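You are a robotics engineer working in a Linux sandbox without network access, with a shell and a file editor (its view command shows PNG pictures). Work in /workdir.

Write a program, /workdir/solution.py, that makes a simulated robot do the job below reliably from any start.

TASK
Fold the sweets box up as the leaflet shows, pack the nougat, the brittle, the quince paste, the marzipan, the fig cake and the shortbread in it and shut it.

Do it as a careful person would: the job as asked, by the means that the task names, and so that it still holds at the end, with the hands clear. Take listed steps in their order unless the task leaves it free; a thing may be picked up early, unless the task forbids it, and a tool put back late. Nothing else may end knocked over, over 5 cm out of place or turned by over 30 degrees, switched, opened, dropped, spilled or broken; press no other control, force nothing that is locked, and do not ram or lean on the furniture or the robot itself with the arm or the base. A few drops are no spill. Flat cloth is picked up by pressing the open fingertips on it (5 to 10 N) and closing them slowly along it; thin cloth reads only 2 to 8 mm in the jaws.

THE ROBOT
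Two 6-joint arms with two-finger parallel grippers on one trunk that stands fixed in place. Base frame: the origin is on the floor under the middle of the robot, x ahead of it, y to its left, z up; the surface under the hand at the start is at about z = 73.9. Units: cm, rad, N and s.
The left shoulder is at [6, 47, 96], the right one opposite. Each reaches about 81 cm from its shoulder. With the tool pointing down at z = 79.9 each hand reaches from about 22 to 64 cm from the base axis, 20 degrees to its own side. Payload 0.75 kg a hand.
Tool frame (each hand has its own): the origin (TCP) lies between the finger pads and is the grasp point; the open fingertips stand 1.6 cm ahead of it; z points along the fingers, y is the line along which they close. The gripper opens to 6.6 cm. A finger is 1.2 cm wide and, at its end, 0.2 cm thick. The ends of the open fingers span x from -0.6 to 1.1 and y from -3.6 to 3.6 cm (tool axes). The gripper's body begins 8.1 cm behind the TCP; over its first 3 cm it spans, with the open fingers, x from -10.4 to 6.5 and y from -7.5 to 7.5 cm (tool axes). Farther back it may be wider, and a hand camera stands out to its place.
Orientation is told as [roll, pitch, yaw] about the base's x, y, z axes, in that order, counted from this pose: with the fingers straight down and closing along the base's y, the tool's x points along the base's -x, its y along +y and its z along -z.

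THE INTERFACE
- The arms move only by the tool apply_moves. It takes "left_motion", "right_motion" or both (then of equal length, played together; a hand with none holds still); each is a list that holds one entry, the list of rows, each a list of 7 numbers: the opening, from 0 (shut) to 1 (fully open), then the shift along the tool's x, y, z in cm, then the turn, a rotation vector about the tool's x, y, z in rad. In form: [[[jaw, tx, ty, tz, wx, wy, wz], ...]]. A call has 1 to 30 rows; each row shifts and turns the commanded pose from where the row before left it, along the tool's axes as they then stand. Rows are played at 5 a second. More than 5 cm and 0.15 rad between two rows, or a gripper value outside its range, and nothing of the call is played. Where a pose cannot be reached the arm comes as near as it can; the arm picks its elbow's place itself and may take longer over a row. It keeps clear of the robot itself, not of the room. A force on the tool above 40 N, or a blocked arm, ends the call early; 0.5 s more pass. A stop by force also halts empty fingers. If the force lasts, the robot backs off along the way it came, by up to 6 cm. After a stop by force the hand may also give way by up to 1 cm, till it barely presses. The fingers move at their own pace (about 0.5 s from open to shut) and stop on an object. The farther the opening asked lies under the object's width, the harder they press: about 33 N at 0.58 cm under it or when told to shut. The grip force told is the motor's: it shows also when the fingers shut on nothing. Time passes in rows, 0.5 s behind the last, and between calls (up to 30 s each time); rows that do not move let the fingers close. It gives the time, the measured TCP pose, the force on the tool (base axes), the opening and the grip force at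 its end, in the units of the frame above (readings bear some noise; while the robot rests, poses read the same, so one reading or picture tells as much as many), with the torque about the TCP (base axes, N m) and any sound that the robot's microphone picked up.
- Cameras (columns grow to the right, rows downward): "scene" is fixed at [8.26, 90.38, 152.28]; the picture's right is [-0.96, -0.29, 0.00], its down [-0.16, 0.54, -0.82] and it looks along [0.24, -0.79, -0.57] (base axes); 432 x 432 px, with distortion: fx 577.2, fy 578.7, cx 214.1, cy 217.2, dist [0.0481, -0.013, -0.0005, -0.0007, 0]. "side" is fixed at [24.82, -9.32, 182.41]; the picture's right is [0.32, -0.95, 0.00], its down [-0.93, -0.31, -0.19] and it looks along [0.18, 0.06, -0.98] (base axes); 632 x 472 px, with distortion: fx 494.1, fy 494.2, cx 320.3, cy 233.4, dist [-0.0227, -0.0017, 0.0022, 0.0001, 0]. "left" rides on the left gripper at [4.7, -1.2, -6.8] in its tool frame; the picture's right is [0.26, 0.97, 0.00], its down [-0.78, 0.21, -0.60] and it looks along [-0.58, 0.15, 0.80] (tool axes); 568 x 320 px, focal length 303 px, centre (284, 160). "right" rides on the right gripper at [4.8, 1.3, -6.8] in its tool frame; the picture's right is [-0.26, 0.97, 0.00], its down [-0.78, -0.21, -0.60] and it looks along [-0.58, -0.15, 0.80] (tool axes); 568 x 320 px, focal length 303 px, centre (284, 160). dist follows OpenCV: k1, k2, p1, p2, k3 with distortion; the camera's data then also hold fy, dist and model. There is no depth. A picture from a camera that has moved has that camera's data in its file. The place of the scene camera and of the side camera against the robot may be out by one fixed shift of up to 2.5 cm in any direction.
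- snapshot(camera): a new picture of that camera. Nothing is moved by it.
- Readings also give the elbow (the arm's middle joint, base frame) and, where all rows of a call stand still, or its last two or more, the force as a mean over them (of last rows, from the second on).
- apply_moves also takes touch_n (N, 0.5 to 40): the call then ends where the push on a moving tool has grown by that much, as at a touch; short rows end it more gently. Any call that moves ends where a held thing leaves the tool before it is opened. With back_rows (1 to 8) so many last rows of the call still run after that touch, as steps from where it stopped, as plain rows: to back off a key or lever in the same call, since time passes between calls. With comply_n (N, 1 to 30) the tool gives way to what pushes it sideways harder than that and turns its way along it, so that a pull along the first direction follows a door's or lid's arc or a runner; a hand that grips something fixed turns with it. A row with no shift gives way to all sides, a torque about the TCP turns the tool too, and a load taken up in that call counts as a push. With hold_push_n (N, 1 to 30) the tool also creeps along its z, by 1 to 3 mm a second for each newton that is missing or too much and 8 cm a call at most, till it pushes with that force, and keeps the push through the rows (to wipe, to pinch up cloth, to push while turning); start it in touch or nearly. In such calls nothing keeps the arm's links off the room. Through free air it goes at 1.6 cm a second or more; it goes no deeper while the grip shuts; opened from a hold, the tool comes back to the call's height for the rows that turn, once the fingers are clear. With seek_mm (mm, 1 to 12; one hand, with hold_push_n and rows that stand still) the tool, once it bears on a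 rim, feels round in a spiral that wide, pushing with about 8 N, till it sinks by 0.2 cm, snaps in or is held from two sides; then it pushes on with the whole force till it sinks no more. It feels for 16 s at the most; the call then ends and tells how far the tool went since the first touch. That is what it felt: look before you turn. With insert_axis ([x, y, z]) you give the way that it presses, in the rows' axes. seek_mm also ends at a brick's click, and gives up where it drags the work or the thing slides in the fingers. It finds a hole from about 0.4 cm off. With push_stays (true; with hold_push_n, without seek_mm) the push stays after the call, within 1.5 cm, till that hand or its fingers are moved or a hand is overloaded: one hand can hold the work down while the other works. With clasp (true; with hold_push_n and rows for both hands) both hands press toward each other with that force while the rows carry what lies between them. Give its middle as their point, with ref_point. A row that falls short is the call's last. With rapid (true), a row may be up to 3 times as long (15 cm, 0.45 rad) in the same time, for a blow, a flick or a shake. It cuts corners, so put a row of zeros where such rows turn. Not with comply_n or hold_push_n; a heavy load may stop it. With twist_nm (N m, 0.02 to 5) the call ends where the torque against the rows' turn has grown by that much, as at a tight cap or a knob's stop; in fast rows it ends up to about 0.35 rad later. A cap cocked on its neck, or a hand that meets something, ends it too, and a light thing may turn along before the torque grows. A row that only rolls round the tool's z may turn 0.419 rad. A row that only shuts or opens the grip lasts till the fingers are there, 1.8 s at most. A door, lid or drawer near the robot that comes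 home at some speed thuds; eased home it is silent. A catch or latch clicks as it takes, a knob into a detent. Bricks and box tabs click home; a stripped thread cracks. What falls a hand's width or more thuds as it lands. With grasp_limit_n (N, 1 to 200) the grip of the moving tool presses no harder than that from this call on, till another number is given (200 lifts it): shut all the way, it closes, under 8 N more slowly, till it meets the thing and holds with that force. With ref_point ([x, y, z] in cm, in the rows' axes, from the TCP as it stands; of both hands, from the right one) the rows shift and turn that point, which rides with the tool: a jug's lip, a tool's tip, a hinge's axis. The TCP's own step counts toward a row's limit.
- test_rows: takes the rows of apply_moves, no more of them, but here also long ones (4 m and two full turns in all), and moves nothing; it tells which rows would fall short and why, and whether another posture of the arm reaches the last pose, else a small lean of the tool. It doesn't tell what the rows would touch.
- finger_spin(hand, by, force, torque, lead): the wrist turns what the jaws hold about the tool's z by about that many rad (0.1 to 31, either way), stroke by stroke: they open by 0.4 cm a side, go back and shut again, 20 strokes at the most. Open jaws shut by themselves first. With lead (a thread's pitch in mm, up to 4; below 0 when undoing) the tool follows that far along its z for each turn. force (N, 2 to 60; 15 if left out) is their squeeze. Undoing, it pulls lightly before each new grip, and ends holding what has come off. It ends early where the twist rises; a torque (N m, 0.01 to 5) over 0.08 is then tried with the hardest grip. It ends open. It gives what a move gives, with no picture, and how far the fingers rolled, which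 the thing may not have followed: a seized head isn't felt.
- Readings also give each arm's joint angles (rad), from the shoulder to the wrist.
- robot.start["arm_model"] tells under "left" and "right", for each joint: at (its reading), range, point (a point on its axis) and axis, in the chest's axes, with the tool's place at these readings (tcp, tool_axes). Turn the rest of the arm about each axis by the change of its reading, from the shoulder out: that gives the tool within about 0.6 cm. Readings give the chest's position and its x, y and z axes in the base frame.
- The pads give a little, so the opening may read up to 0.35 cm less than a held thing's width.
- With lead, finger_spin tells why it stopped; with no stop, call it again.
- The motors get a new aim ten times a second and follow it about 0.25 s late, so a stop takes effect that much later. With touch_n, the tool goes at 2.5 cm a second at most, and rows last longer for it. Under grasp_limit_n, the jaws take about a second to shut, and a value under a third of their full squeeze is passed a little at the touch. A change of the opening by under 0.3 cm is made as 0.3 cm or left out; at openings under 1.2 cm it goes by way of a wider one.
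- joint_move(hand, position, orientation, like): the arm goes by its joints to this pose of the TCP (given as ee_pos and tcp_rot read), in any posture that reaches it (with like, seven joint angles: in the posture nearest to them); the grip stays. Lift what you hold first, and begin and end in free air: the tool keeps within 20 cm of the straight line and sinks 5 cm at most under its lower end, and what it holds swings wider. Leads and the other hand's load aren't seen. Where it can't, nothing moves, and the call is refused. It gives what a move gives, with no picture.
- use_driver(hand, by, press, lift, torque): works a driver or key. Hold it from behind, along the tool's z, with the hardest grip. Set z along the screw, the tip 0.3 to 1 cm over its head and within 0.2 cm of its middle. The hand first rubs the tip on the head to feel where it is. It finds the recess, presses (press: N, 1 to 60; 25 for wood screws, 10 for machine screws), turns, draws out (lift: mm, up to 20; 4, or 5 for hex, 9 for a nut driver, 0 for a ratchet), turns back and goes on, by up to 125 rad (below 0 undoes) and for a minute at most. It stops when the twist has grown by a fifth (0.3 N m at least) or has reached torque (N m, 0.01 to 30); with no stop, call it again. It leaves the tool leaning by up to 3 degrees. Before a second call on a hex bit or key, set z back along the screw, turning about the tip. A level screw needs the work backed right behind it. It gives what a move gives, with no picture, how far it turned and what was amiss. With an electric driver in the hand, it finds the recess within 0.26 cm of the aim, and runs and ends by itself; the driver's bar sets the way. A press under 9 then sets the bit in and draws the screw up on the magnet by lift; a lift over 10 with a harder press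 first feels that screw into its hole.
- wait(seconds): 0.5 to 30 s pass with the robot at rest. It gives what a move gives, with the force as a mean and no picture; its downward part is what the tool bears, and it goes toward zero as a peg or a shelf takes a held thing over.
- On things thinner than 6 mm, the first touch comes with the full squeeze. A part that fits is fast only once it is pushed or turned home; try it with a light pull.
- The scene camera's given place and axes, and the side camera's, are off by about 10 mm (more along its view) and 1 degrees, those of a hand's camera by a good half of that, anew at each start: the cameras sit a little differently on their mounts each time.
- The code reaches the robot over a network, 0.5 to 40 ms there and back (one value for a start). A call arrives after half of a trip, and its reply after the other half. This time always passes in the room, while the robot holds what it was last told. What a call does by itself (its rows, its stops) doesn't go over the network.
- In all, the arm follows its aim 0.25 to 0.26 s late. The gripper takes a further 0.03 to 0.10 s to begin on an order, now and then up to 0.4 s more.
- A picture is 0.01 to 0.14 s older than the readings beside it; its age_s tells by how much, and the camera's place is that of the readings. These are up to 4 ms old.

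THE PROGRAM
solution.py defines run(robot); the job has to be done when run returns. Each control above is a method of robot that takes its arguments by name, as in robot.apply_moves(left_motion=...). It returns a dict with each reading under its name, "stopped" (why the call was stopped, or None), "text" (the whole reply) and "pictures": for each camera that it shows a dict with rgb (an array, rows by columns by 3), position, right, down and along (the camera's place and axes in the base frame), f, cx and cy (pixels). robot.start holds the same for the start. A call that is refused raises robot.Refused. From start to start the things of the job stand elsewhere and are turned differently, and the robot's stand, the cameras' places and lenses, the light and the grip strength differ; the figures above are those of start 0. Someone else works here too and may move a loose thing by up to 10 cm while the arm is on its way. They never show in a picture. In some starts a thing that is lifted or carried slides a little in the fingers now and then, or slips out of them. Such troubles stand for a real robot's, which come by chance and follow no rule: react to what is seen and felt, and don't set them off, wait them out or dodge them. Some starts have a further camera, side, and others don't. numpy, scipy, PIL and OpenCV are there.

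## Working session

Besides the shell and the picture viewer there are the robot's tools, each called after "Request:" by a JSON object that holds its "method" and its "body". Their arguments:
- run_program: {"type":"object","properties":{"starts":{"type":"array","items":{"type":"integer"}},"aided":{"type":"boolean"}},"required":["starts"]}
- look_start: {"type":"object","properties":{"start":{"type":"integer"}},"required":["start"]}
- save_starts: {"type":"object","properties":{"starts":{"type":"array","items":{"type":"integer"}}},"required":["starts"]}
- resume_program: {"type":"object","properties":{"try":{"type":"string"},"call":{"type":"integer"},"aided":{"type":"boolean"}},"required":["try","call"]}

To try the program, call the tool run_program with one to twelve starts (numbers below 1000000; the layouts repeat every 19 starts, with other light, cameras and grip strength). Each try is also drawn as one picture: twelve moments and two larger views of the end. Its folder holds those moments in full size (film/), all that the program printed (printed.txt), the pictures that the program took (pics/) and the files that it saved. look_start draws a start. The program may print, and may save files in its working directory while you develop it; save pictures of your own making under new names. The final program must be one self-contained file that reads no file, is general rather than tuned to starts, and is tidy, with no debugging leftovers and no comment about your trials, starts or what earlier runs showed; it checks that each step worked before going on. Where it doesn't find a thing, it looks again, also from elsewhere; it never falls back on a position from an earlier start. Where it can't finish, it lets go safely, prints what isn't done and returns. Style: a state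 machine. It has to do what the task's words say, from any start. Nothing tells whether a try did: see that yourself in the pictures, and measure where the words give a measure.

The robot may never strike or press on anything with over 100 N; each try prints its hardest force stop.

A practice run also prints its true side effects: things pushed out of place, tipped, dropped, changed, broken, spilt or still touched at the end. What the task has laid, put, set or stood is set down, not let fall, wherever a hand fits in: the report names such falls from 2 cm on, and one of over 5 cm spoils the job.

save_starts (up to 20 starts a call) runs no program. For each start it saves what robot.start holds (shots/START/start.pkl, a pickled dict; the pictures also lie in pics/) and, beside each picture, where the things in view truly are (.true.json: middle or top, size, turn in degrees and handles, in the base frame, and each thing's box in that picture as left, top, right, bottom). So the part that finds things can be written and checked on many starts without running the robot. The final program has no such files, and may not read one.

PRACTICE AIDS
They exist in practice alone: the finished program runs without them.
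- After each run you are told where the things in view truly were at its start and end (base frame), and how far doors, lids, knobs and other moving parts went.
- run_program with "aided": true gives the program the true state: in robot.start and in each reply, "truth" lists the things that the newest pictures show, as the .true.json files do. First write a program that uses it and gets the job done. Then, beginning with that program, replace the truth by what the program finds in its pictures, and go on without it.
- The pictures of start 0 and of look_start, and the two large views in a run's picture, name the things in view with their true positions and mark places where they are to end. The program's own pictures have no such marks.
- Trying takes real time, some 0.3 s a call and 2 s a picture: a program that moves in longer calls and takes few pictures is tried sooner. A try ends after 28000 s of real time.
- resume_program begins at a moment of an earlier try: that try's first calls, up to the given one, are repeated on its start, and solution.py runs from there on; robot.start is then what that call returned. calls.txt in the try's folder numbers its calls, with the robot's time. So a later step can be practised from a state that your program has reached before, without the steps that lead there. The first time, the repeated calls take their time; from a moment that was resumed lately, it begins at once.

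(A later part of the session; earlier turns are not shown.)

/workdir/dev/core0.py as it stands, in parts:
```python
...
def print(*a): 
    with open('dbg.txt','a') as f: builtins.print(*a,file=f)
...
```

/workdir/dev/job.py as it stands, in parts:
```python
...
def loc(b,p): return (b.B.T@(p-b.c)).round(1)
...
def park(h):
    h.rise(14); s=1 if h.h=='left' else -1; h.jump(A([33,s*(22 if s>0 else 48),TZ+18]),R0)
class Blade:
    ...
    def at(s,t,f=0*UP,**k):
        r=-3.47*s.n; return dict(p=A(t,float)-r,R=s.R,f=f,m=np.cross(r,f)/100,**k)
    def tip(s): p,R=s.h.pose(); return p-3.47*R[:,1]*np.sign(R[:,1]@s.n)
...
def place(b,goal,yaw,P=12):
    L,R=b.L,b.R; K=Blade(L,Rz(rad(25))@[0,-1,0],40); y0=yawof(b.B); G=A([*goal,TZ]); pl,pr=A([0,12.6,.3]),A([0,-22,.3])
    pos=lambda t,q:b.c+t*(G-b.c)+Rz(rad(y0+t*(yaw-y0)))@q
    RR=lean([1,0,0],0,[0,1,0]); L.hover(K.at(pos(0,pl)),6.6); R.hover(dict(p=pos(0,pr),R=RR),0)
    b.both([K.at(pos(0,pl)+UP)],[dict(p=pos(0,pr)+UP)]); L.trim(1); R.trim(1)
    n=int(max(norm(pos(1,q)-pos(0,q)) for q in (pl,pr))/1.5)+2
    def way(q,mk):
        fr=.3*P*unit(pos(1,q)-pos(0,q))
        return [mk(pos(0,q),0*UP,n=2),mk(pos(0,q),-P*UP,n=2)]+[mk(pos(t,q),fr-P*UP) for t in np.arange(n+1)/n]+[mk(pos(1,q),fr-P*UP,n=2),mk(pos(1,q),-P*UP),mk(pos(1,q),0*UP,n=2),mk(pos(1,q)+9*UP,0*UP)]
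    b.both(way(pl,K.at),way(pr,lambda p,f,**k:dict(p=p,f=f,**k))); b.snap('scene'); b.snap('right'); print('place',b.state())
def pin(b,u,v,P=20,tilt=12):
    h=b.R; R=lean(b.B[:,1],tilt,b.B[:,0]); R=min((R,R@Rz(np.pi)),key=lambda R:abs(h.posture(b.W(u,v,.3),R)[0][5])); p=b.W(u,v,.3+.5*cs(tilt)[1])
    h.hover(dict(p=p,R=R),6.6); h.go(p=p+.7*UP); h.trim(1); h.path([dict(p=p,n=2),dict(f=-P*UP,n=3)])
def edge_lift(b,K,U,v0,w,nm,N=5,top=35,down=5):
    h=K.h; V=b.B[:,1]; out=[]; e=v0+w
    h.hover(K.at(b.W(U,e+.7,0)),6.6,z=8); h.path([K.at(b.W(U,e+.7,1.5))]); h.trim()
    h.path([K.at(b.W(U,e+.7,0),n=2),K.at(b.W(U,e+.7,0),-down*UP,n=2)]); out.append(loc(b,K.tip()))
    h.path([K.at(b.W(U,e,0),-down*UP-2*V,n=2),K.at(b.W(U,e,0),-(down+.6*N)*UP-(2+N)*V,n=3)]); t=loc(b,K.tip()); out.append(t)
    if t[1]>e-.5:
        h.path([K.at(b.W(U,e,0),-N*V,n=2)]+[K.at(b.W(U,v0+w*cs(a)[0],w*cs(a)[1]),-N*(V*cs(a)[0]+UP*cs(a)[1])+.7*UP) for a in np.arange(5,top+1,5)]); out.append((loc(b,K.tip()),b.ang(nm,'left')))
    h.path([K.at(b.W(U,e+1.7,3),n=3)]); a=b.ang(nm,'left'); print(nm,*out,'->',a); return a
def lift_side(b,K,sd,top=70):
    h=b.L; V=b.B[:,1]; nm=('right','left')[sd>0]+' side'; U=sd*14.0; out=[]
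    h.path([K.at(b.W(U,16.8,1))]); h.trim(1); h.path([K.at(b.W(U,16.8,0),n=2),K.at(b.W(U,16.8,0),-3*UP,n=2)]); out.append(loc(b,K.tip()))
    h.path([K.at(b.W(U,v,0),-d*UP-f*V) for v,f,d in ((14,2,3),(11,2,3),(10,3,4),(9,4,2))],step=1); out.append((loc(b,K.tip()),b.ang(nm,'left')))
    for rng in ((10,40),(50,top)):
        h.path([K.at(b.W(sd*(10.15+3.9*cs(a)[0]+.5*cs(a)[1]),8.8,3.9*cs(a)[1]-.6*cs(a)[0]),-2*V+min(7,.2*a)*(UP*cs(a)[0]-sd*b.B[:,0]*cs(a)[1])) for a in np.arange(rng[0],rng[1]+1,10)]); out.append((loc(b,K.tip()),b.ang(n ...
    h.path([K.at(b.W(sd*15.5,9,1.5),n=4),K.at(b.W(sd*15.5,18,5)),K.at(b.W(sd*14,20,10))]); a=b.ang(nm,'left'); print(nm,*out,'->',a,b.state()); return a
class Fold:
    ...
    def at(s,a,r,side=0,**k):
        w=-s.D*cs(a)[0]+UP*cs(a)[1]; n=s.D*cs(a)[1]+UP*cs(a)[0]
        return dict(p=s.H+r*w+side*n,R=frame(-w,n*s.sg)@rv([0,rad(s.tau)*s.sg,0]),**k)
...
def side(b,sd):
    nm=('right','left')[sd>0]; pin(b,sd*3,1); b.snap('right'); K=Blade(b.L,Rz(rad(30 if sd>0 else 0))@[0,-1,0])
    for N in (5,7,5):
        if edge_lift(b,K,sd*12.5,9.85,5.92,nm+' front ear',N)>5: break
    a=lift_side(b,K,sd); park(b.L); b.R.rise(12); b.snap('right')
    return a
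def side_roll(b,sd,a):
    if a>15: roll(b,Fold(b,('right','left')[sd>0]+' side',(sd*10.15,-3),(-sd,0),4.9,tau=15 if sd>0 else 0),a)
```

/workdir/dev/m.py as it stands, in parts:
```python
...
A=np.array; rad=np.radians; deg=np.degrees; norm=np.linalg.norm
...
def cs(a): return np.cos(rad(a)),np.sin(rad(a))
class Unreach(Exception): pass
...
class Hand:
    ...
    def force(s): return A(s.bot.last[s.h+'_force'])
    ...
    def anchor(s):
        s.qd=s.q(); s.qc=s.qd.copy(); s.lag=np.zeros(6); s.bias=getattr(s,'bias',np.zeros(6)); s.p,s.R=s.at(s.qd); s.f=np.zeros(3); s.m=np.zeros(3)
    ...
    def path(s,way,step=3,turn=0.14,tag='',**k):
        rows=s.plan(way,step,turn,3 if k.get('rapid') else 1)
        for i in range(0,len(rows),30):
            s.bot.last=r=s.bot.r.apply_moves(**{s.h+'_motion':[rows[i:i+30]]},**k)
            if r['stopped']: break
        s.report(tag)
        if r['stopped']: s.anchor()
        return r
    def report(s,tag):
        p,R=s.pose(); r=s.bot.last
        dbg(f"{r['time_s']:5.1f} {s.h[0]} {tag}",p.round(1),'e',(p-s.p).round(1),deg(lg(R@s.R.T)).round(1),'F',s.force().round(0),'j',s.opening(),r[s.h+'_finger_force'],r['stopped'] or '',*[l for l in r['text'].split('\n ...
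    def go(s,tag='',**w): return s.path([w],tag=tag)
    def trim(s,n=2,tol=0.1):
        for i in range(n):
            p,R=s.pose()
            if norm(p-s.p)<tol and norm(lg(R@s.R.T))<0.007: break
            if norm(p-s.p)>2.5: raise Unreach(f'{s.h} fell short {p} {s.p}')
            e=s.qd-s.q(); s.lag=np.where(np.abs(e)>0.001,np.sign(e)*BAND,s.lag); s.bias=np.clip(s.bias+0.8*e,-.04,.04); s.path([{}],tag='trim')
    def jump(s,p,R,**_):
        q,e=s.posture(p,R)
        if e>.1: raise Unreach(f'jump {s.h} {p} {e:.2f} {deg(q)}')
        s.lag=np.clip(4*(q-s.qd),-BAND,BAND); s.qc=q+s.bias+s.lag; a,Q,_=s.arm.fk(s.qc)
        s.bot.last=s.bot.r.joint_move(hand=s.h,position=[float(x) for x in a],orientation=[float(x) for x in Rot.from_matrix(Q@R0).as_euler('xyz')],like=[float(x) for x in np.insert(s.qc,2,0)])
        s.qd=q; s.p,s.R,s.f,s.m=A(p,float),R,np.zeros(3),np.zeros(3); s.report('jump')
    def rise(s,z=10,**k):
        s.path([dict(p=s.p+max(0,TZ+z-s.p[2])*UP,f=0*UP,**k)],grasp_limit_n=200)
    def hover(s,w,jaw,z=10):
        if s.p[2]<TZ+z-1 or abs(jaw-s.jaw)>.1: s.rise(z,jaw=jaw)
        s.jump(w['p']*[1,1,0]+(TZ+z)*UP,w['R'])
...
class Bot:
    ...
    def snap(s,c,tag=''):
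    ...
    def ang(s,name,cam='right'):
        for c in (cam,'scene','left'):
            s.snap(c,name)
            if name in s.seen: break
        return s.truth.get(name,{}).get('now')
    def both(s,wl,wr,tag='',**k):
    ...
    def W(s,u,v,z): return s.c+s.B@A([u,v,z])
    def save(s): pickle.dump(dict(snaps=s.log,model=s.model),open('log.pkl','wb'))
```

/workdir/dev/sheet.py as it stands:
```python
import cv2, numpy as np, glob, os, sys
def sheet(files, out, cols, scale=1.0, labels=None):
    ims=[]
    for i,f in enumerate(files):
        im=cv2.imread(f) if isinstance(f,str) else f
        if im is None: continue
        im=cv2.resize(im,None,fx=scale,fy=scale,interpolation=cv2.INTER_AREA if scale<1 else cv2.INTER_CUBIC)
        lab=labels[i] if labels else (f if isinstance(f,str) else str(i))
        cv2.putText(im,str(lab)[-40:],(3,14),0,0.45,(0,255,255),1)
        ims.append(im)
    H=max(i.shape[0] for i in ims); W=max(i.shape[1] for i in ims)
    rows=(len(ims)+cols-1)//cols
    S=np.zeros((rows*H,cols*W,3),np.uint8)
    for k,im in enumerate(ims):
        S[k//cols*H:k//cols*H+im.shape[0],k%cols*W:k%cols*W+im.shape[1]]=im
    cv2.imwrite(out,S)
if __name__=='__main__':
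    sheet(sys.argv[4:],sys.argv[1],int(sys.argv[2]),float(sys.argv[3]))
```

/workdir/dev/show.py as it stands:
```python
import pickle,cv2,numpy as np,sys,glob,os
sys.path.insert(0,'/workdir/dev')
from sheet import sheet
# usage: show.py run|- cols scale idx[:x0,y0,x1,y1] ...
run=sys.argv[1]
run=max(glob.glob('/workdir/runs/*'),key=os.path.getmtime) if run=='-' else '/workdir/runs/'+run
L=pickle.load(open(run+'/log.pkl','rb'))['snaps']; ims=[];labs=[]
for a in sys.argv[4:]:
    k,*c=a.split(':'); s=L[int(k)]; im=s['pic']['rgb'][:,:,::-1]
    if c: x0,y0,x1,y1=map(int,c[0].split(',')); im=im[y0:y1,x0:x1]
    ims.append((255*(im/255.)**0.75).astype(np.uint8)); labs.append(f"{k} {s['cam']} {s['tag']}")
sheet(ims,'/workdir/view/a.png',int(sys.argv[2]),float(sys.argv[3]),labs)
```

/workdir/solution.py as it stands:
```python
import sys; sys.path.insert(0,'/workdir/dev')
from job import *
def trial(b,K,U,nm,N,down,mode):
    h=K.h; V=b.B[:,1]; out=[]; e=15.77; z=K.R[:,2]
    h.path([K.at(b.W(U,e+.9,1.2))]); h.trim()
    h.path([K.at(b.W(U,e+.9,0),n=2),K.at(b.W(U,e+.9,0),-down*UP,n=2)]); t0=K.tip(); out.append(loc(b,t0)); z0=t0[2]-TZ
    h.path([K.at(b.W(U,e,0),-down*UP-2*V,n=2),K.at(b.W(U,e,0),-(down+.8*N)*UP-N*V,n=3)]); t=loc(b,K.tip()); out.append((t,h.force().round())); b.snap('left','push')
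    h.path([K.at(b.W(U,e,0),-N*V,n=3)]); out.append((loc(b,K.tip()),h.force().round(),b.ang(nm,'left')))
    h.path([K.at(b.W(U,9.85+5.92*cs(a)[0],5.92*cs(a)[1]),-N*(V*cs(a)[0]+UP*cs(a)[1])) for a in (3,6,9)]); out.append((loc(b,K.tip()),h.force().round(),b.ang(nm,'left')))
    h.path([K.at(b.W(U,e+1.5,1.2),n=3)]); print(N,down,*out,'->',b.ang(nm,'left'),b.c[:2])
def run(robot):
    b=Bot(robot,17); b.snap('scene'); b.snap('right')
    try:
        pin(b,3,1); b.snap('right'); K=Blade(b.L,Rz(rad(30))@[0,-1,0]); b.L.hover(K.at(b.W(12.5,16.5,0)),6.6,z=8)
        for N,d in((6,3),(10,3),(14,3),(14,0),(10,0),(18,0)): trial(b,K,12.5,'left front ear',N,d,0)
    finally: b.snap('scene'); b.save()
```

Request:
{"method": "resume_program", "body": {"try": "037_start17", "call": 11, "aided": true}}

```text
start 17: the program crashed; ended at 21 s after 11 calls; force stops 0; side effects: sweets box is still touched; picture: runs/038_start17/film.png
truly, at the start (base frame, cm): sweets box middle [41.2, -15.1, 74.0], turned -179.0 degrees; nougat middle [28.4, 10.8, 74.8], turned 5.0 degrees; sweets box inside top [41.2, -15.3, 74.2], turned -179.0 degrees; brittle middle [29.3, 21.3, 74.8], turned -24.0 degrees; quince paste middle [39.0, 9.9, 74.8], turned -4.0 degrees; marzipan middle [40.4, 23.0, 74.8], turned -30.0 degrees; fig cake middle [56.7, 9.2, 74.8], turned 20.0 degrees; shortbread middle [48.5, 11.5, 74.8], turned 36.0 degrees; sweets box inner wall middle [40.9, 3.0, 74.0], turned to 0.0 degrees (shut 90.0, open 0.0); sweets box right side middle [28.6, -15.4, 74.0], turned to 0.0 degrees (shut 90.0, open 0.0); sweets box wall top middle [40.9, 0.3, 74.0], turned to -0.0 degrees (shut 90.0, open 0.0); sweets box right front ear middle [28.4, -2.6,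 74.0], turned to -0.0 degrees (shut 90.0, open 0.0); sweets box front wall middle [41.0, -2.5, 74.0], turned to -0.0 degrees (shut 90.0, open 0.0); sweets box right back ear middle [28.8, -27.9, 74.0], turned to 0.0 degrees (shut 90.0, open 0.0); sweets box back wall middle [41.4, -27.8, 74.0], turned to -0.0 degrees (shut 90.0, open 0.0); sweets box left side middle [53.8, -14.9, 74.0], turned to 0.0 degrees (shut 90.0, open 0.0)
truly, at the end (base frame, cm): sweets box middle [35.3, -21.9, 74.0], turned -176.0 degrees; nougat middle [28.4, 10.8, 74.8], turned 5.0 degrees; sweets box inside top [35.3, -22.1, 74.2], turned -176.0 degrees; brittle middle [29.3, 21.3, 74.8], turned -24.0 degrees; quince paste middle [39.0, 9.9, 74.8], turned -4.0 degrees; marzipan middle [40.4, 23.0, 74.8], turned -30.0 degrees; fig cake middle [56.7, 9.2, 74.8], turned 20.0 degrees; shortbread middle [48.5, 11.5, 74.8], turned 36.0 degrees; sweets box front wall middle [34.4, -9.3, 74.1], turned to 0.0 degrees (shut 90.0, open 0.0); sweets box wall top middle [34.2, -6.5, 74.1], turned to 0.2 degrees (shut 90.0, open 0.0); sweets box left side middle [47.9, -21.0, 74.1], turned to 0.0 degrees (shut 90.0, open 0.0); sweets box inner wall middle [34.0, -3.8, 74.1], turned to -0.0 degrees (shut 90.0, open 0.0); sweets box back wall middle [36.2, -34.5, 74.0], turned to -0.0 degrees (shut 90.0, open 0.0); sweets box right front ear middle [21.8, -10.1, 74.1], turned to 0.0 degrees (shut 90.0, open 0.0); sweets box left front ear middle [47.0, -8.3, 74.1], turned to 0.0 degrees (shut 90.0, open 0.0); sweets box right side middle [22.7, -22.8, 74.1], turned to 0.0 degrees (shut 90.0, open 0.0)
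truly, parts that move: sweets box inner wall turns from 90 (shut) to 0 (open) degrees: 0 at the start, 0 to 0 on the way, -0 at the end; sweets box right side turns from 90 (shut) to 0 (open) degrees: 0 at the start, 0 to 0 on the way, 0 at the end; sweets box wall top turns from 90 (shut) to 0 (open) degrees: -0 at the start, -0 to 0.2 on the way, 0.2 at the end; sweets box right front ear turns from 90 (shut) to 0 (open) degrees: -0 at the start, -0 to -0 on the way, 0 at the end; sweets box front wall turns from 90 (shut) to 0 (open) degrees: -0 at the start, -0 to -0 on the way, 0 at the end; sweets box right back ear turns from 90 (shut) to 0 (open) degrees: 0 at the start, 0 to 0 on the way, 0 at the end; sweets box back wall turns from 90 (shut) to 0 (open) degrees: -0 at the start, -0 to -0 on the way, -0 at the end; sweets box left side turns from 90 (shut) to 0 (open) degrees: 0 at the start, 0 to 0 on the way, 0 at the end
Traceback (most recent call last):
  File "solution.py", line 15, in run
    for N,d in((6,3),(10,3),(14,3),(14,0),(10,0),(18,0)): trial(b,K,12.5,'left front ear',N,d,0)
                                                          ~~~~~^^^^^^^^^^^^^^^^^^^^^^^^^^^^^^^^^
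  File "solution.py", line 5, in trial
    h.path([K.at(b.W(U,e+.9,1.2))]); h.trim()
                                     ~~~~~~^^
  File "/workdir/dev/m.py", line 103, in trim
    if norm(p-s.p)>2.5: raise Unreach(f'{s.h} fell short {p} {s.p}')
                        ^^^^^^^^^^^^^^^^^^^^^^^^^^^^^^^^^^^^^^^^^^^^
m.Unreach: left fell short [ 33.92 -13.14  81.22] [46.4  -5.45 77.76]
```

```bash
cd /workdir; cut -c1-330 runs/038_start17/dbg.txt; sed -n 10,18p runs/037_start17/dbg.txt | cut -c1-200
```

```text
     snap 0 scene  [34.6, -21.4, 74.1] -174.0 0 
     snap 1 right  [34.6, -21.4, 74.1] -174.0 0 
 13.5 r  [ 36.3 -44.   84.2] e [0.3 0.1 0.3] [ 0.3 -1.  -0.1] F [ 0. -0. -4.] j 6.59 0.1 
 15.2 r jump [ 37.1 -20.4  83.1] e [-0.4 -0.3 -0.8] [-1.1  1.1 -0.1] F [-4. -2.  0.] j 6.59 0.0 
 16.4 r  [ 37.  -20.5  74.4] e [-0.4 -0.4 -0.6] [-0.6  0.9  0.2] F [1. 1. 1.] j 6.59 0.1 
 17.1 r trim [ 37.3 -20.3  74.6] e [-0.2 -0.2 -0.4] [-0.2  0.4 -0.3] F [ 0. -0. -3.] j 6.59 0.1 
 18.6 r  [ 37.5 -20.2  74.3] e [-0.  -0.1 -0. ] [-0.7 -0.3 -0.3] F [-3. -0. 25.] j 6.59 0.1 
     snap 2 right  [34.6, -21.4, 74.0] -174.0 0 
 20.4 l jump [ 34.  -12.7  83. ] e [-12.4  -7.1   1.1] [  2.9  -0.  -14.1] F [ 2. -2. -3.] j 6.59 0.1 stopped (left hand): the arm was blocked (hand on the other arm); the commanded pose is now the measured one stopped (left hand): the arm was blocked (hand on the other arm); the commanded pose is now the measured one
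 21.4 l  [ 33.9 -13.1  81.2] e [-12.5  -7.7   3.5] [  1.7  -0.9 -14.9] F [-1.  1.  1.] j 6.59 0.1 
     snap 3 scene  [35.3, -21.9, 74.0] -176.0 0 
 12.6 l  [ 31.8 -12.1  84.4] e [-0.5 -0.1 -1. ] [ 0.5  0.6 -0.4] F [-0. -2. -3.] j 6.59 0.0 
 12.6 r  [ 36.1 -44.1  83.2] e [-0.  -0.3  0. ] [-0.6  0.2  0. ] F [ 1. -1. -4.] j 0.0 19.5 
     snap 2 scene  [34.6, -21.4, 74.1] -174.0 0 
     snap 3 right  [34.6, -21.4, 74.1] -174.0 0 
 14.0 r  [ 36. -44.  84.] e [-0.  -0.2  0.1] [-0.4  0.1 -0.1] F [ 1. -0. -4.] j 6.59 0.0 
 15.7 r jump [ 37.4 -20.3  83.5] e [-0.1 -0.2 -0.4] [-0.4  0.5 -0.3] F [-4. -3.  1.] j 6.59 0.1 
 16.8 r  [ 37.5 -20.3  74.8] e [ 0.  -0.2 -0.2] [-0.3  0.2 -0.1] F [ 1. -0.  2.] j 6.59 0.1 
 17.6 r trim [ 37.4 -20.3  74.7] e [-0.1 -0.2 -0.3] [-0.1  0.2 -0.3] F [ 3.  3. -3.] j 6.59 0.0 
 19.1 r  [ 37.4 -20.2  74.3] e [-0.1 -0.1 -0. ] [-0.8 -0.5 -0. ] F [ 2.  4. 29.] j 6.54 0.0 
```

```bash
cd /workdir; python3 - <<'E'
s=open('dev/m.py').read()
s=s.replace("s.qd=q; s.p,s.R,s.f,s.m=A(p,float),R,np.zeros(3),np.zeros(3); s.report('jump')","s.qd=q; s.p,s.R,s.f,s.m=A(p,float),R,np.zeros(3),np.zeros(3); s.report('jump')\n        if s.bot.last['stopped']: raise Unreach('jump stopped')")
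open('dev/m.py','w').write(s)
s=open('dev/job.py').read()
s=s.replace("b.both(way(pl,K.at),way(pr,lambda p,f,**k:dict(p=p,f=f,**k))); b.snap","b.both(way(pl,K.at),way(pr,lambda p,f,**k:dict(p=p,f=f,**k))); L.go(p=L.p+[0,10,2]); b.snap")
open('dev/job.py','w').write(s)
s=open('solution.py').read()
s=s.replace("        pin(b,3,1);","        b.L.go(p=b.L.p+[0,10,2]); pin(b,3,1);")
open('solution.py','w').write(s)
E
```

```text
(no output)
```

Request:
{"method": "resume_program", "body": {"try": "037_start17", "call": 11, "aided": true}}

```text
start 17: the program ran to its end; ended at 77 s after 83 calls; force stops 0; side effects: sweets box is still touched; picture: runs/039_start17/film.png
truly, at the start (base frame, cm): sweets box middle [41.2, -15.1, 74.0], turned -179.0 degrees; nougat middle [28.4, 10.8, 74.8], turned 5.0 degrees; sweets box inside top [41.2, -15.3, 74.2], turned -179.0 degrees; brittle middle [29.3, 21.3, 74.8], turned -24.0 degrees; quince paste middle [39.0, 9.9, 74.8], turned -4.0 degrees; marzipan middle [40.4, 23.0, 74.8], turned -30.0 degrees; fig cake middle [56.7, 9.2, 74.8], turned 20.0 degrees; shortbread middle [48.5, 11.5, 74.8], turned 36.0 degrees; sweets box inner wall middle [40.9, 3.0, 74.0], turned to 0.0 degrees (shut 90.0, open 0.0); sweets box right side middle [28.6, -15.4, 74.0], turned to 0.0 degrees (shut 90.0, open 0.0); sweets box wall top middle [40.9, 0.3, 74.0], turned to -0.0 degrees (shut 90.0, open 0.0); sweets box right front ear middle [28.4, -2.6, 74.0], turned to -0.0 degrees (shut 90.0, open 0.0); sweets box front wall middle [41.0, -2.5, 74.0], turned to -0.0 degrees (shut 90.0, open 0.0); sweets box right back ear middle [28.8, -27.9, 74.0], turned to 0.0 degrees (shut 90.0, open 0.0); sweets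 box back wall middle [41.4, -27.8, 74.0], turned to -0.0 degrees (shut 90.0, open 0.0); sweets box left side middle [53.8, -14.9, 74.0], turned to 0.0 degrees (shut 90.0, open 0.0)
truly, at the end (base frame, cm): sweets box middle [34.8, -22.2, 74.0], turned -177.0 degrees; nougat middle [28.4, 10.8, 74.8], turned 5.0 degrees; sweets box inside top [34.8, -22.4, 74.2], turned -177.0 degrees; brittle middle [29.3, 21.3, 74.8], turned -24.0 degrees; quince paste middle [39.0, 9.9, 74.8], turned -4.0 degrees; marzipan middle [40.4, 23.0, 74.8], turned -30.0 degrees; fig cake middle [56.7, 9.2, 74.8], turned 20.0 degrees; shortbread middle [48.5, 11.5, 74.8], turned 36.0 degrees; sweets box left front ear middle [46.8, -8.9, 74.1], turned to 0.1 degrees (shut 90.0, open 0.0); sweets box left side middle [47.4, -21.6, 74.1], turned to 0.0 degrees (shut 90.0, open 0.0); sweets box front wall middle [34.2, -9.6, 74.1], turned to 0.0 degrees (shut 90.0, open 0.0); sweets box wall top middle [34.1, -6.8, 74.1], turned to 0.2 degrees (shut 90.0, open 0.0); sweets box inner wall middle [34.0, -4.1, 74.1], turned to -0.0 degrees (shut 90.0, open 0.0); sweets box back wall middle [35.4, -34.8, 74.0], turned to -0.0 degrees (shut 90.0, open 0.0); sweets box right side middle [22.2, -22.8, 74.1], turned to 0.0 degrees (shut 90.0, open 0.0); sweets box left back ear middle [48.0, -34.2, 74.1], turned to 0.0 degrees (shut 90.0, open 0.0)
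truly, parts that move: sweets box inner wall turns from 90 (shut) to 0 (open) degrees: 0 at the start, 0 to 0 on the way, -0 at the end; sweets box right side turns from 90 (shut) to 0 (open) degrees: 0 at the start, 0 to 0 on the way, 0 at the end; sweets box wall top turns from 90 (shut) to 0 (open) degrees: -0 at the start, -0 to 0.2 on the way, 0.2 at the end; sweets box right front ear turns from 90 (shut) to 0 (open) degrees: -0 at the start, -0 to -0 on the way, 0 at the end; sweets box front wall turns from 90 (shut) to 0 (open) degrees: -0 at the start, -0 to -0 on the way, 0 at the end; sweets box right back ear turns from 90 (shut) to 0 (open) degrees: 0 at the start, 0 to 0 on the way, 0 at the end; sweets box back wall turns from 90 (shut) to 0 (open) degrees: -0 at the start, -0 to -0 on the way, -0 at the end; sweets box left side turns from 90 (shut) to 0 (open) degrees: 0 at the start, 0 to 0 on the way, 0 at the end
6 3 [12.6 16.6  0.3] (array([12.8, 15.8,  0.3]), array([-3., 12., 17.])) (array([12.5, 15.5,  0.3]), array([-0.,  9.,  3.]), 0.0) (array([12.1, 15.5,  0.3]), array([ 3.,  2., -4.]), 0.1) -> 0.1 [ 34.6 -21.4]
10 3 [12.6 16.3  0.3] (array([12.5, 15.4,  0.2]), array([-0., 12., 16.])) (array([12.2, 15.3,  0.3]), array([-2., 14.,  6.]), 0.0) (array([12. , 15.6,  0.3]), array([ 0.,  9., -0.]), 1.1) -> 0.7 [ 34.7 -21.7]
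14 3 [12.6 16.4  0.3] (array([12.7, 15.8,  0.1]), array([ 2., 18., 19.])) (array([12.8, 15.7,  0.2]), array([ 2., 18.,  6.]), 1.0) (array([12.7, 15.7,  0.2]), array([ 7.,  9., -5.]), 0.9) -> 0.8 [ 34.7 -21.8]
14 0 [12.5 16.5  0.3] (array([12.6, 15.8,  0.1]), array([ 4., 15., 13.])) (array([12.7, 15.6,  0.3]), array([ 3., 18.,  5.]), 1.5) (array([12.5, 15.7,  0.3]), array([ 8.,  7., -5.]), 1.8) -> 0.6 [ 34.7 -21.8]
10 0 [12.5 16.5  0.3] (array([12.4, 15.7,  0.1]), array([ 1., 11., 12.])) (array([12.5, 15.5,  0.2]), array([-1., 15.,  6.]), 0.7) (array([12.2, 15.7,  0.2]), array([ 4.,  7., -3.]), 0.6) -> 0.6 [ 34.7 -21.9]
18 0 [12.5 16.5  0.3] (array([12.6, 15.7,  0.2]), array([-1.,  2.,  2.])) (array([ 5.6, 10.2,  2.1]), array([-1.,  3.,  2.]), 0.1) (array([ 5.6, 10.4,  2.3]), array([ 2.,  0., -4.]), 0.1) -> 0.1 [ 34.8 -22.2]
```

```bash
cd /workdir; grep -v snap runs/039_start17/dbg.txt | tail -17 | cut -c1-260; python3 dev/show.py - 3 1.6 7:200,60,460,260 8:200,60,460,260 9:200,60,460,260 11:200,60,460,260 12:200,60,460,260 13:200,60,460,260
```

```text
 58.4 l  [46.8 -5.5 77.2] e [-0.2  0.2 -0.6] [ 0.5  0.7 -0.2] F [ 2. -2. -4.] j 6.59 0.1 
 59.2 l  [47.  -6.3 77.9] e [-0.1 -0.1  0.2] [-0.5  0.  -0.2] F [-2.  3.  4.] j 6.59 0.1 
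 60.0 l trim [47.2 -6.3 78. ] e [ 0.1 -0.1  0.2] [-0.4 -0.3  0.3] F [-2.  2.  3.] j 6.59 0.1 
 60.9 l trim [47.1 -6.3 77.8] e [ 0. -0.  0.] [-0.1 -0.   0.3] F [-2.  3.  4.] j 6.59 0.1 
 62.2 l  [47.1 -6.4 76.9] e [-0.  -0.2  0.3] [-0.2 -0.3 -0.1] F [-3.  4.  6.] j 6.59 0.0 
 63.8 l  [47.1 -7.2 76.7] e [-0.1 -0.1  0.1] [-0.1  0.2 -0. ] F [ 1. 11. 12.] j 6.56 0.1 
 64.9 l  [47.2 -7.4 76.8] e [ 0.  -0.2  0.3] [-0.7  0.5 -0.1] F [-1. 15.  6.] j 6.59 0.1 
 66.1 l  [46.9 -7.3 76.7] e [-0.3 -0.  -0.8] [0.1 1.1 0.1] F [ 4.  7. -3.] j 6.59 0.1 
 67.4 l  [46.9 -5.7 77.2] e [-0.2  0.  -0.6] [ 0.2  0.5 -0.5] F [ 3. -4. -6.] j 6.59 0.0 
 68.3 l  [47.1 -6.4 77.8] e [-0.1 -0.1  0.1] [-0.3 -0.  -0.1] F [-3.  3.  3.] j 6.59 0.1 
 69.0 l trim [47.1 -6.4 77.8] e [-0.  -0.1  0.1] [-0.  -0.2 -0.1] F [-2.  3.  3.] j 6.59 0.0 
 69.8 l trim [47.  -6.3 77.5] e [-0.1  0.  -0.2] [0.2 0.7 0.3] F [-0. -0.  1.] j 6.59 0.1 
 71.1 l  [47.1 -6.5 76.9] e [-0.  -0.2  0.3] [-0.2 -0.  -0. ] F [-3.  3.  6.] j 6.59 0.1 
 73.2 l  [47.3 -7.3 76.8] e [ 0.1 -0.   0.2] [-0.8  0.4 -0.4] F [-1.  2.  2.] j 6.59 0.2 stopped in row 5 (left hand): the arm was blocked (hand on something outside); the commanded pose is now the measured one stopped in row 5 (left hand): the arm was blocked
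 74.6 l  [ 41.  -13.3  78.8] e [-6.5 -5.8  2.2] [-4.   3.  -3.3] F [-1.  3.  2.] j 6.58 0.0 
 75.8 l  [ 41.1 -13.3  78.9] e [-6.5 -5.5  1.4] [-3.6  3.7 -3.2] F [ 2.  0. -4.] j 6.58 0.1 
 77.1 l  [47.9 -6.5 78.2] e [ 0.4 -0.3  0.5] [-0.3  0.1  0.7] F [ 4. -3. -6.] j 6.59 0.1 
```

```bash
cd /workdir
python3 - <<'E'
s=open('dev/job.py').read()
old=s[s.index("def edge_lift"):s.index("def lift_side")]
new='''def edge_lift(b,K,U,v0,w,nm,N=7,top=35,down=3,bias=.8):
    h=K.h; V=b.B[:,1]; out=[]; e=v0+w
    h.hover(K.at(b.W(U,e+.9,0)),6.6,z=8); h.path([K.at(b.W(U,e+.9,1.5))]); h.trim(1)
    h.path([K.at(b.W(U,e+.9,0),n=2),K.at(b.W(U,e+.9,0),-down*UP,n=2)]); out.append(loc(b,K.tip()))
    h.path([K.at(b.W(U,e,0),-down*UP-2*V,n=2),K.at(b.W(U,e-.4,0),-(down+.8*N)*UP-N*V,n=3)]); t=loc(b,K.tip()); out.append((t,h.force().round()))
    if t[1]>e-.8:
        dv=t[1]-e-bias
        for rng in ((0,20),(25,top)):
            h.path([K.at(b.W(U,dv+v0+w*cs(a)[0],.5+w*cs(a)[1]),-N*(V*cs(a)[0]+UP*cs(a)[1])) for a in np.arange(rng[0],rng[1]+1,5)]); out.append((loc(b,K.tip()),h.force().round(),b.ang(nm,'left')))
    h.path([K.at(b.W(U,e+1.7,2.5),n=4)]); a=b.ang(nm,'left'); print(nm,*out,'->',a); return a
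'''
s=s.replace(old,new).replace("for N in (5,7,5):","for N in (7,9,7):").replace("    a=lift_side(b,K,sd);","    else: raise Unreach('ear')\n    a=lift_side(b,K,sd);")
open('dev/job.py','w').write(s)
E
cat > solution.py <<'E'
import sys; sys.path.insert(0,'/workdir/dev')
from job import *
def run(robot):
    b=Bot(robot,17 if abs(robot.start['right_ee_pos'][0]-pickle.load(open('/workdir/shots/17/start.pkl','rb'))['right_ee_pos'][0])<.2 else 14); b.snap('scene'); b.snap('right')
    try:
        place(b,(33,-22),12); a=side(b,1)
        place(b,(44,-22),0); park(b.L); side_roll(b,1,a); side_roll(b,-1,side(b,-1))
    except Unreach as e: print('FAIL',e)
    finally: b.snap('scene'); b.save()
E
```

```text
(no output)
```

Request:
{"method": "run_program", "body": {"starts": [17], "aided": true}}

```text
start 17: the program ran to its end; ended at 50 s after 50 calls; force stops 1, the hardest at 40 N; side effects: sweets box is still touched; picture: runs/040_start17/film.png
truly, at the start (base frame, cm): sweets box middle [41.2, -15.1, 74.0], turned -179.0 degrees; nougat middle [28.4, 10.8, 74.8], turned 5.0 degrees; sweets box inside top [41.2, -15.3, 74.2], turned -179.0 degrees; brittle middle [29.3, 21.3, 74.8], turned -24.0 degrees; quince paste middle [39.0, 9.9, 74.8], turned -4.0 degrees; marzipan middle [40.4, 23.0, 74.8], turned -30.0 degrees; fig cake middle [56.7, 9.2, 74.8], turned 20.0 degrees; shortbread middle [48.5, 11.5, 74.8], turned 36.0 degrees; sweets box inner wall middle [40.9, 3.0, 74.0], turned to 0.0 degrees (shut 90.0, open 0.0); sweets box right side middle [28.6, -15.4, 74.0], turned to 0.0 degrees (shut 90.0, open 0.0); sweets box wall top middle [40.9, 0.3, 74.0], turned to -0.0 degrees (shut 90.0, open 0.0); sweets box right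 front ear middle [28.4, -2.6, 74.0], turned to -0.0 degrees (shut 90.0, open 0.0); sweets box front wall middle [41.0, -2.5, 74.0], turned to -0.0 degrees (shut 90.0, open 0.0); sweets box right back ear middle [28.8, -27.9, 74.0], turned to 0.0 degrees (shut 90.0, open 0.0); sweets box back wall middle [41.4, -27.8, 74.0], turned to -0.0 degrees (shut 90.0, open 0.0); sweets box left side middle [53.8, -14.9, 74.0], turned to 0.0 degrees (shut 90.0, open 0.0)
truly, at the end (base frame, cm): sweets box middle [33.6, -24.2, 74.0], turned -173.0 degrees; nougat middle [28.4, 10.8, 74.8], turned 5.0 degrees; sweets box inside top [33.6, -24.4, 74.2], turned -173.0 degrees; brittle middle [29.3, 21.3, 74.8], turned -24.0 degrees; quince paste middle [39.0, 9.9, 74.8], turned -4.0 degrees; marzipan middle [40.4, 23.0, 74.8], turned -30.0 degrees; fig cake middle [56.7, 9.2, 74.8], turned 20.0 degrees; shortbread middle [48.5, 11.5, 74.8], turned 36.0 degrees; sweets box left front ear middle [44.5, -10.0, 74.1], turned to -0.0 degrees (shut 90.0, open 0.0); sweets box left side middle [46.1, -22.7, 74.1], turned to 0.0 degrees (shut 90.0, open 0.0); sweets box front wall middle [32.0, -11.7, 74.1], turned to 0.0 degrees (shut 90.0, open 0.0); sweets box wall top middle [31.7, -8.9, 74.1], turned to -0.0 degrees (shut 90.0, open 0.0); sweets box inner wall middle [31.3, -6.2, 74.1], turned to 0.0 degrees (shut 90.0, open 0.0); sweets box back wall middle [35.2, -36.8, 74.0], turned to -0.0 degrees (shut 90.0, open 0.0); sweets box right side middle [21.1, -25.8, 74.1], turned to 0.0 degrees (shut 90.0, open 0.0); sweets box left back ear middle [47.7, -35.1, 74.1], turned to 0.0 degrees (shut 90.0, open 0.0)
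truly, parts that move: sweets box inner wall turns from 90 (shut) to 0 (open) degrees: 0 at the start, 0 to 0.1 on the way, 0 at the end; sweets box right side turns from 90 (shut) to 0 (open) degrees: 0 at the start, 0 to 0 on the way, 0 at the end; sweets box wall top turns from 90 (shut) to 0 (open) degrees: -0 at the start, -0 to 0.2 on the way, -0 at the end; sweets box right front ear turns from 90 (shut) to 0 (open) degrees: -0 at the start, -0 to -0 on the way, 0 at the end; sweets box front wall turns from 90 (shut) to 0 (open) degrees: -0 at the start, -0 to -0 on the way, 0 at the end; sweets box right back ear turns from 90 (shut) to 0 (open) degrees: 0 at the start, 0 to 0 on the way, 0 at the end; sweets box back wall turns from 90 (shut) to 0 (open) degrees: -0 at the start, -0 to -0 on the way, -0 at the end; sweets box left side turns from 90 (shut) to 0 (open) degrees: 0 at the start, 0 to 0 on the way, 0 at the end
place [34.8, -21.3, 74.1] -172.0 0 
left front ear [12.5 16.6  0.3] (array([12.8, 15.9,  0.4]), array([-0.,  0.,  2.])) (array([ 9.8, 13.3,  2.8]), array([-0., -2., -2.]), 0.0) (array([10.2, 13.3,  3.6]), array([ 1., -2., -4.]), 0.0) -> 0.0
left front ear [12.6 16.4  0.4] (array([10. , 13.6,  0.3]), array([-1.,  3., 12.])) -> 0.0
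left front ear [12.6 16.9  0.4] (array([12.7, 15.4,  0.3]), array([-4., 13., 17.])) (array([ 9.8, 13.4,  1.7]), array([ 1., -2., -3.]), -0.0) (array([10.1, 12.6,  3.8]), array([-5.,  4.,  3.]), -0.0) -> -0.0
FAIL ear
```

```bash
cd /workdir; cut -c1-210 runs/040_start17/dbg.txt | sed -n '3,60p' | grep -v trim
```

```text
  2.1 l jump [41.9 -4.6 82.6] e [-0.2  0.3 -1.3] [0.9 1.  0.5] F [-1.  3.  2.] j 6.59 0.2 
  3.2 r  [ 32.7 -12.2 103.9] e [ 0. -0.  0.] [-0.  0.  0.] F [ 0. -0.  0.] j 0.0 19.5 
  4.8 r jump [ 41.2 -37.2  83.2] e [-0.4 -0.1 -0.7] [-0.4  1.3  0.2] F [ 5.  1. -1.] j 0.0 19.9 
  6.0 l  [41.7 -4.4 76.3] e [-0.4  0.6 -1.1] [ 1.5  1.1 -0.1] F [-2.  5.  5.] j 6.59 0.0 
  6.0 r  [ 41.  -37.2  74.7] e [-0.6 -0.1 -0.5] [-0.3  1.2  0.1] F [ 1. -0.  2.] j 0.0 19.6 
 12.8 l  [ 30.9 -12.3  84.4] e [-0.6 -0.2 -1. ] [ 0.3  0.7 -0.6] F [ 1. -0. -3.] j 6.59 0.0 
 12.8 r  [ 37.6 -43.6  83.2] e [ 0.  -0.1  0. ] [-0.1  0.2 -0.2] F [-0.  0. -4.] j 0.0 19.6 
 14.3 l  [31.5 -2.3 86.9] e [-0.  -0.2 -0.6] [ 0.3  0.1 -0.2] F [ 2. -6. -2.] j 6.59 0.0 
     snap 2 scene  [34.8, -21.3, 74.1] -172.0 0 
     snap 3 right  [34.8, -21.3, 74.1] -172.0 0 
 15.1 r  [ 37.5 -43.5  83.8] e [-0.1  0.  -0.1] [ 0.1  0.3 -0.1] F [-0. -0. -3.] j 6.59 0.1 
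 16.9 r jump [ 37.5 -20.1  83.6] e [-0.1 -0.2 -0.3] [-0.4  0.3  0. ] F [-4. -3.  0.] j 6.59 0.0 
 18.0 r  [ 37.5 -20.   74.8] e [-0.2 -0.2 -0.2] [ 0.   0.3 -0. ] F [0. 0. 1.] j 6.59 0.0 
 20.4 r  [ 37.7 -19.8  74.3] e [ 0.   0.1 -0. ] [-1.  -0.5  0.4] F [-3.  1. 25.] j 6.59 0.1 
     snap 4 right  [34.8, -21.3, 74.0] -172.0 0 
 22.2 l jump [46.  -4.8 81.2] e [-0.   0.2 -0.7] [0.8 0.3 0.3] F [-3.  2.  4.] j 6.59 0.0 
 23.2 l  [46.1 -4.6 77.5] e [ 0.1  0.4 -0.6] [1.2 0.1 0.6] F [-2.  2.  3.] j 6.59 0.1 
 25.3 l  [46.  -5.  76.9] e [ 0.  -0.   0.4] [-0.4 -0.2  0. ] F [-5.  5. 12.] j 6.51 0.0 
 26.5 l  [46.4 -5.6 77. ] e [0.2 0.7 0.5] [-0.9  0.3  0.5] F [-0.  0.  2.] j 6.56 0.1 stopped in row 4 (left hand): the force on the tool passed its limit at 40 N (the readings are from after the stop); the com
 28.1 l  [43.8 -8.7 79.3] e [-2.4 -1.8  0.3] [-1.4  1.2 -2. ] F [-0. -2. -2.] j 6.59 0.1 
     snap 5 left left front ear [34.8, -21.3, 74.0] -172.0 0 
 29.2 l  [44.2 -8.7 80.1] e [-2.1 -1.1 -0.3] [ 0.3  1.4 -1.3] F [ 1. -2. -4.] j 6.59 0.1 
     snap 6 left left front ear [34.8, -21.3, 74.0] -172.0 0 
 30.8 l  [45.8 -4.3 79.5] e [-0.1 -0.1  0.4] [-0.3 -0.3 -0.6] F [ 3. -4. -5.] j 6.59 0.1 
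     snap 7 left left front ear [34.8, -21.3, 74.0] -172.0 0 
 31.9 l  [45.6 -4.  82.2] e [-0.3  0.2  0.3] [-0.   0.  -0.3] F [ 3. -3. -4.] j 6.59 0.1 
 32.9 l jump [45.7 -4.9 81.5] e [-0.3  0.1 -0.4] [-0.   0.4 -0.1] F [-3.  4.  3.] j 6.59 0.0 
 34.0 l  [45.8 -4.8 77.7] e [-0.1  0.2 -0.3] [0.6 0.4 0.1] F [-1.  2.  2.] j 6.59 0.1 
 36.1 l  [46.  -5.2 77. ] e [ 0.1 -0.2  0.4] [-1.  -0.4 -0.2] F [-6.  9. 15.] j 6.54 0.0 
 37.6 l  [43.9 -8.3 76.9] e [-2.2 -2.   0.3] [-1.8  0.8 -2.2] F [-1.  3. 12.] j 6.45 0.1 
 39.0 l  [45.7 -4.2 78.3] e [-0.2 -0.  -0.8] [-0.4  0.4 -0.3] F [ 3. -3. -5.] j 6.59 0.1 
     snap 8 left left front ear [33.8, -23.3, 74.1] -171.0 0 
 39.9 l  [45.5 -4.  81. ] e [-0.3  0.2 -0.9] [-0.1  0.9 -0.2] F [ 2. -4. -5.] j 6.59 0.1 
 41.0 l jump [44.5 -6.7 81.7] e [-0.1  0.1 -0.2] [-0.1  0.5 -0.3] F [-3.  3.  3.] j 6.59 0.1 
 42.1 l  [44.6 -6.6 77.6] e [-0.   0.2 -0.4] [ 1.2  0.4 -0.2] F [-1.  2.  3.] j 6.59 0.0 
 44.2 l  [44.8 -6.6 76.9] e [0.1 0.2 0.4] [0.5 0.1 0.1] F [-4.  7. 11.] j 6.56 0.1 
 45.7 l  [45.1 -8.  76.9] e [0.2 0.1 0.3] [-0.8 -0.   0.3] F [-4. 13. 17.] j 6.53 0.1 
 47.3 l  [ 42.5 -10.4  78.2] e [-2.5 -1.2 -0.9] [-0.7  1.9 -1.1] F [ 1. -2. -3.] j 6.59 0.1 
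     snap 9 left left front ear [33.6, -24.2, 74.0] -173.0 0 
 48.6 l  [ 43.2 -12.4  80.3] e [-2.3 -1.2 -0.1] [-0.4  1.5 -1.4] F [-5.  4.  3.] j 6.59 0.1 
     snap 10 left left front ear [33.6, -24.2, 74.0] -173.0 0 
 50.0 l  [44.8 -6.9 78. ] e [-0.2  0.4 -1.1] [ 1.3  0.7 -0.2] F [ 3. -4. -6.] j 6.59 0.2 
     snap 11 left left front ear [33.6, -24.2, 74.0] -173.0 0 
     snap 12 scene  [33.6, -24.2, 74.0] -173.0 0 
```

```bash
cd /workdir
python3 - <<'E'
s=open('dev/m.py').read()
s=s.replace("'F',s.force().round(0),'j'","'F',s.force().round(0),round(r[('left','right')[s.h=='left']+'_force'][2]),'j'")
s=s.replace("r['stopped'] or '',*[l for l in r['text'].split('\\n') if not l.startswith(('left','right','chest','time_s')) and 'so far' not in l])","*[l for l in r['text'].split('\\n') if not l.startswith(('left','right','chest','time_s')) and 'so far' not in l])")
open('dev/m.py','w').write(s)
s=open('dev/job.py').read()
old=s[s.index("def edge_lift"):s.index("def lift_side")]
new='''def edge_lift(b,K,U,v0,w,nm,N=6,top=45,down=2):
    h=K.h; V=b.B[:,1]; out=[]; e=v0+w
    h.hover(K.at(b.W(U,e+.9,0)),6.6,z=8); h.path([K.at(b.W(U,e+.9,1.5))]); h.trim(1)
    h.path([K.at(b.W(U,e+.9,0),n=2),K.at(b.W(U,e+.9,0),-down*UP,n=2)]); out.append(loc(b,K.tip()))
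    way=[K.at(b.W(U,e+.9,0),-down*UP,n=2),K.at(b.W(U,e,0),-(down+2)*UP-3*V,n=5),K.at(b.W(U,e-.5,0),-(down+4)*UP-6*V,n=4)]
    way+=[K.at(b.W(U,v0-.5+w*cs(a)[0],w*cs(a)[1]),-6*(V*cs(a)[0]+UP*cs(a)[1]),n=1+(a<1)) for a in (0,3,6,9,12,*range(16,top+1,5))]
    h.path(way,hold_push_n=N); out.append((loc(b,K.tip()),h.force().round(),b.ang(nm,'left')))
    h.path([dict(n=3)]); h.anchor()
    h.path([K.at(b.W(U,e+2,5),n=4)]); a=b.ang(nm,'left'); h.jump(**K.at(b.W(U,e+1.5,5))); print(nm,*out,'->',a,b.c[:2]); return a
'''
s=s.replace(old,new).replace("for N in (7,9,7):","for N in (6,9,4):")
open('dev/job.py','w').write(s)
E
cat > solution.py <<'E'
import sys; sys.path.insert(0,'/workdir/dev')
from job import *
def run(robot):
    b=Bot(robot,17); b.snap('scene'); b.snap('right')
    try:
        a=side(b,1)
        place(b,(44,-22),0); park(b.L); side_roll(b,1,a); side_roll(b,-1,side(b,-1))
    except Unreach as e: print('FAIL',e)
    finally: b.snap('scene'); b.save()
E
sed -n 8,16p runs/040_start17/calls.txt
```

```text
8 7.7 s apply_moves
9 12.8 s apply_moves
10 14.3 s apply_moves
11 14.3 s snapshot
12 14.4 s snapshot
13 15.1 s apply_moves
14 16.9 s joint_move
15 18.0 s apply_moves
16 18.8 s apply_moves
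```

Request:
{"method": "resume_program", "body": {"try": "040_start17", "call": 12, "aided": true}}

```text
start 17: the program ran to its end; ended at 60 s after 39 calls; force stops 0; side effects: sweets box is still touched; picture: runs/041_start17/film.png
truly, at the start (base frame, cm): sweets box middle [41.2, -15.1, 74.0], turned -179.0 degrees; nougat middle [28.4, 10.8, 74.8], turned 5.0 degrees; sweets box inside top [41.2, -15.3, 74.2], turned -179.0 degrees; brittle middle [29.3, 21.3, 74.8], turned -24.0 degrees; quince paste middle [39.0, 9.9, 74.8], turned -4.0 degrees; marzipan middle [40.4, 23.0, 74.8], turned -30.0 degrees; fig cake middle [56.7, 9.2, 74.8], turned 20.0 degrees; shortbread middle [48.5, 11.5, 74.8], turned 36.0 degrees; sweets box inner wall middle [40.9, 3.0, 74.0], turned to 0.0 degrees (shut 90.0, open 0.0); sweets box right side middle [28.6, -15.4, 74.0], turned to 0.0 degrees (shut 90.0, open 0.0); sweets box wall top middle [40.9, 0.3, 74.0], turned to -0.0 degrees (shut 90.0, open 0.0); sweets box right front ear middle [28.4, -2.6, 74.0], turned to -0.0 degrees (shut 90.0, open 0.0); sweets box front wall middle [41.0, -2.5, 74.0], turned to -0.0 degrees (shut 90.0, open 0.0); sweets box right back ear middle [28.8, -27.9, 74.0], turned to 0.0 degrees (shut 90.0, open 0.0); sweets box back wall middle [41.4, -27.8, 74.0], turned to -0.0 degrees (shut 90.0, open 0.0); sweets box left side middle [53.8, -14.9, 74.0], turned to 0.0 degrees (shut 90.0, open 0.0)
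truly, at the end (base frame, cm): sweets box middle [34.9, -21.5, 74.0], turned -173.0 degrees; nougat middle [28.4, 10.8, 74.8], turned 5.0 degrees; sweets box inside top [34.9, -21.7, 74.2], turned -173.0 degrees; brittle middle [29.3, 21.3, 74.8], turned -24.0 degrees; quince paste middle [39.0, 9.9, 74.8], turned -4.0 degrees; marzipan middle [40.4, 23.0, 74.8], turned -30.0 degrees; fig cake middle [56.7, 9.2, 74.8], turned 20.0 degrees; shortbread middle [48.5, 11.5, 74.8], turned 36.0 degrees; sweets box left front ear middle [45.8, -7.2, 74.1], turned to 1.2 degrees (shut 90.0, open 0.0); sweets box left side middle [47.4, -19.9, 74.1], turned to 0.0 degrees (shut 90.0, open 0.0); sweets box front wall middle [33.3, -9.0, 74.1], turned to 0.0 degrees (shut 90.0, open 0.0); sweets box back wall middle [36.5, -34.0, 74.0], turned to 0.0 degrees (shut 90.0, open 0.0); sweets box wall top middle [33.0, -6.2, 74.1], turned to 0.0 degrees (shut 90.0, open 0.0); sweets box inner wall middle [32.6, -3.5, 74.1], turned to -0.0 degrees (shut 90.0, open 0.0); sweets box right side middle [22.4, -23.1, 74.1], turned to 0.0 degrees (shut 90.0, open 0.0); sweets box left back ear middle [49.0, -32.4, 74.1], turned to 0.0 degrees (shut 90.0, open 0.0)
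truly, parts that move: sweets box inner wall turns from 90 (shut) to 0 (open) degrees: 0 at the start, 0 to 0 on the way, -0 at the end; sweets box right side turns from 90 (shut) to 0 (open) degrees: 0 at the start, 0 to 0 on the way, 0 at the end; sweets box wall top turns from 90 (shut) to 0 (open) degrees: -0 at the start, -0 to 0.2 on the way, 0 at the end; sweets box right front ear turns from 90 (shut) to 0 (open) degrees: -0 at the start, -0 to -0 on the way, 0 at the end; sweets box front wall turns from 90 (shut) to 0 (open) degrees: -0 at the start, -0 to -0 on the way, 0 at the end; sweets box right back ear turns from 90 (shut) to 0 (open) degrees: 0 at the start, 0 to 0 on the way, 0 at the end; sweets box back wall turns from 90 (shut) to 0 (open) degrees: -0 at the start, -0 to -0 on the way, 0 at the end; sweets box left side turns from 90 (shut) to 0 (open) degrees: 0 at the start, 0 to 0 on the way, 0 at the end
left front ear [12.7 16.5  0.4] (array([11. , 12.5,  3.8]), array([-3.,  3.,  3.]), 0.0) -> 0.0 [ 34.9 -21.3]
left front ear [12.5 16.5  0.4] (array([11.3, 11.8,  3.3]), array([-4.,  3.,  3.]), -0.0) -> -0.0 [ 34.9 -21.4]
left front ear [12.7 16.5  0.4] (array([10.8, 12.8,  3.6]), array([-2.,  2.,  2.]), 1.2) -> 1.2 [ 34.9 -21.5]
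FAIL ear
```

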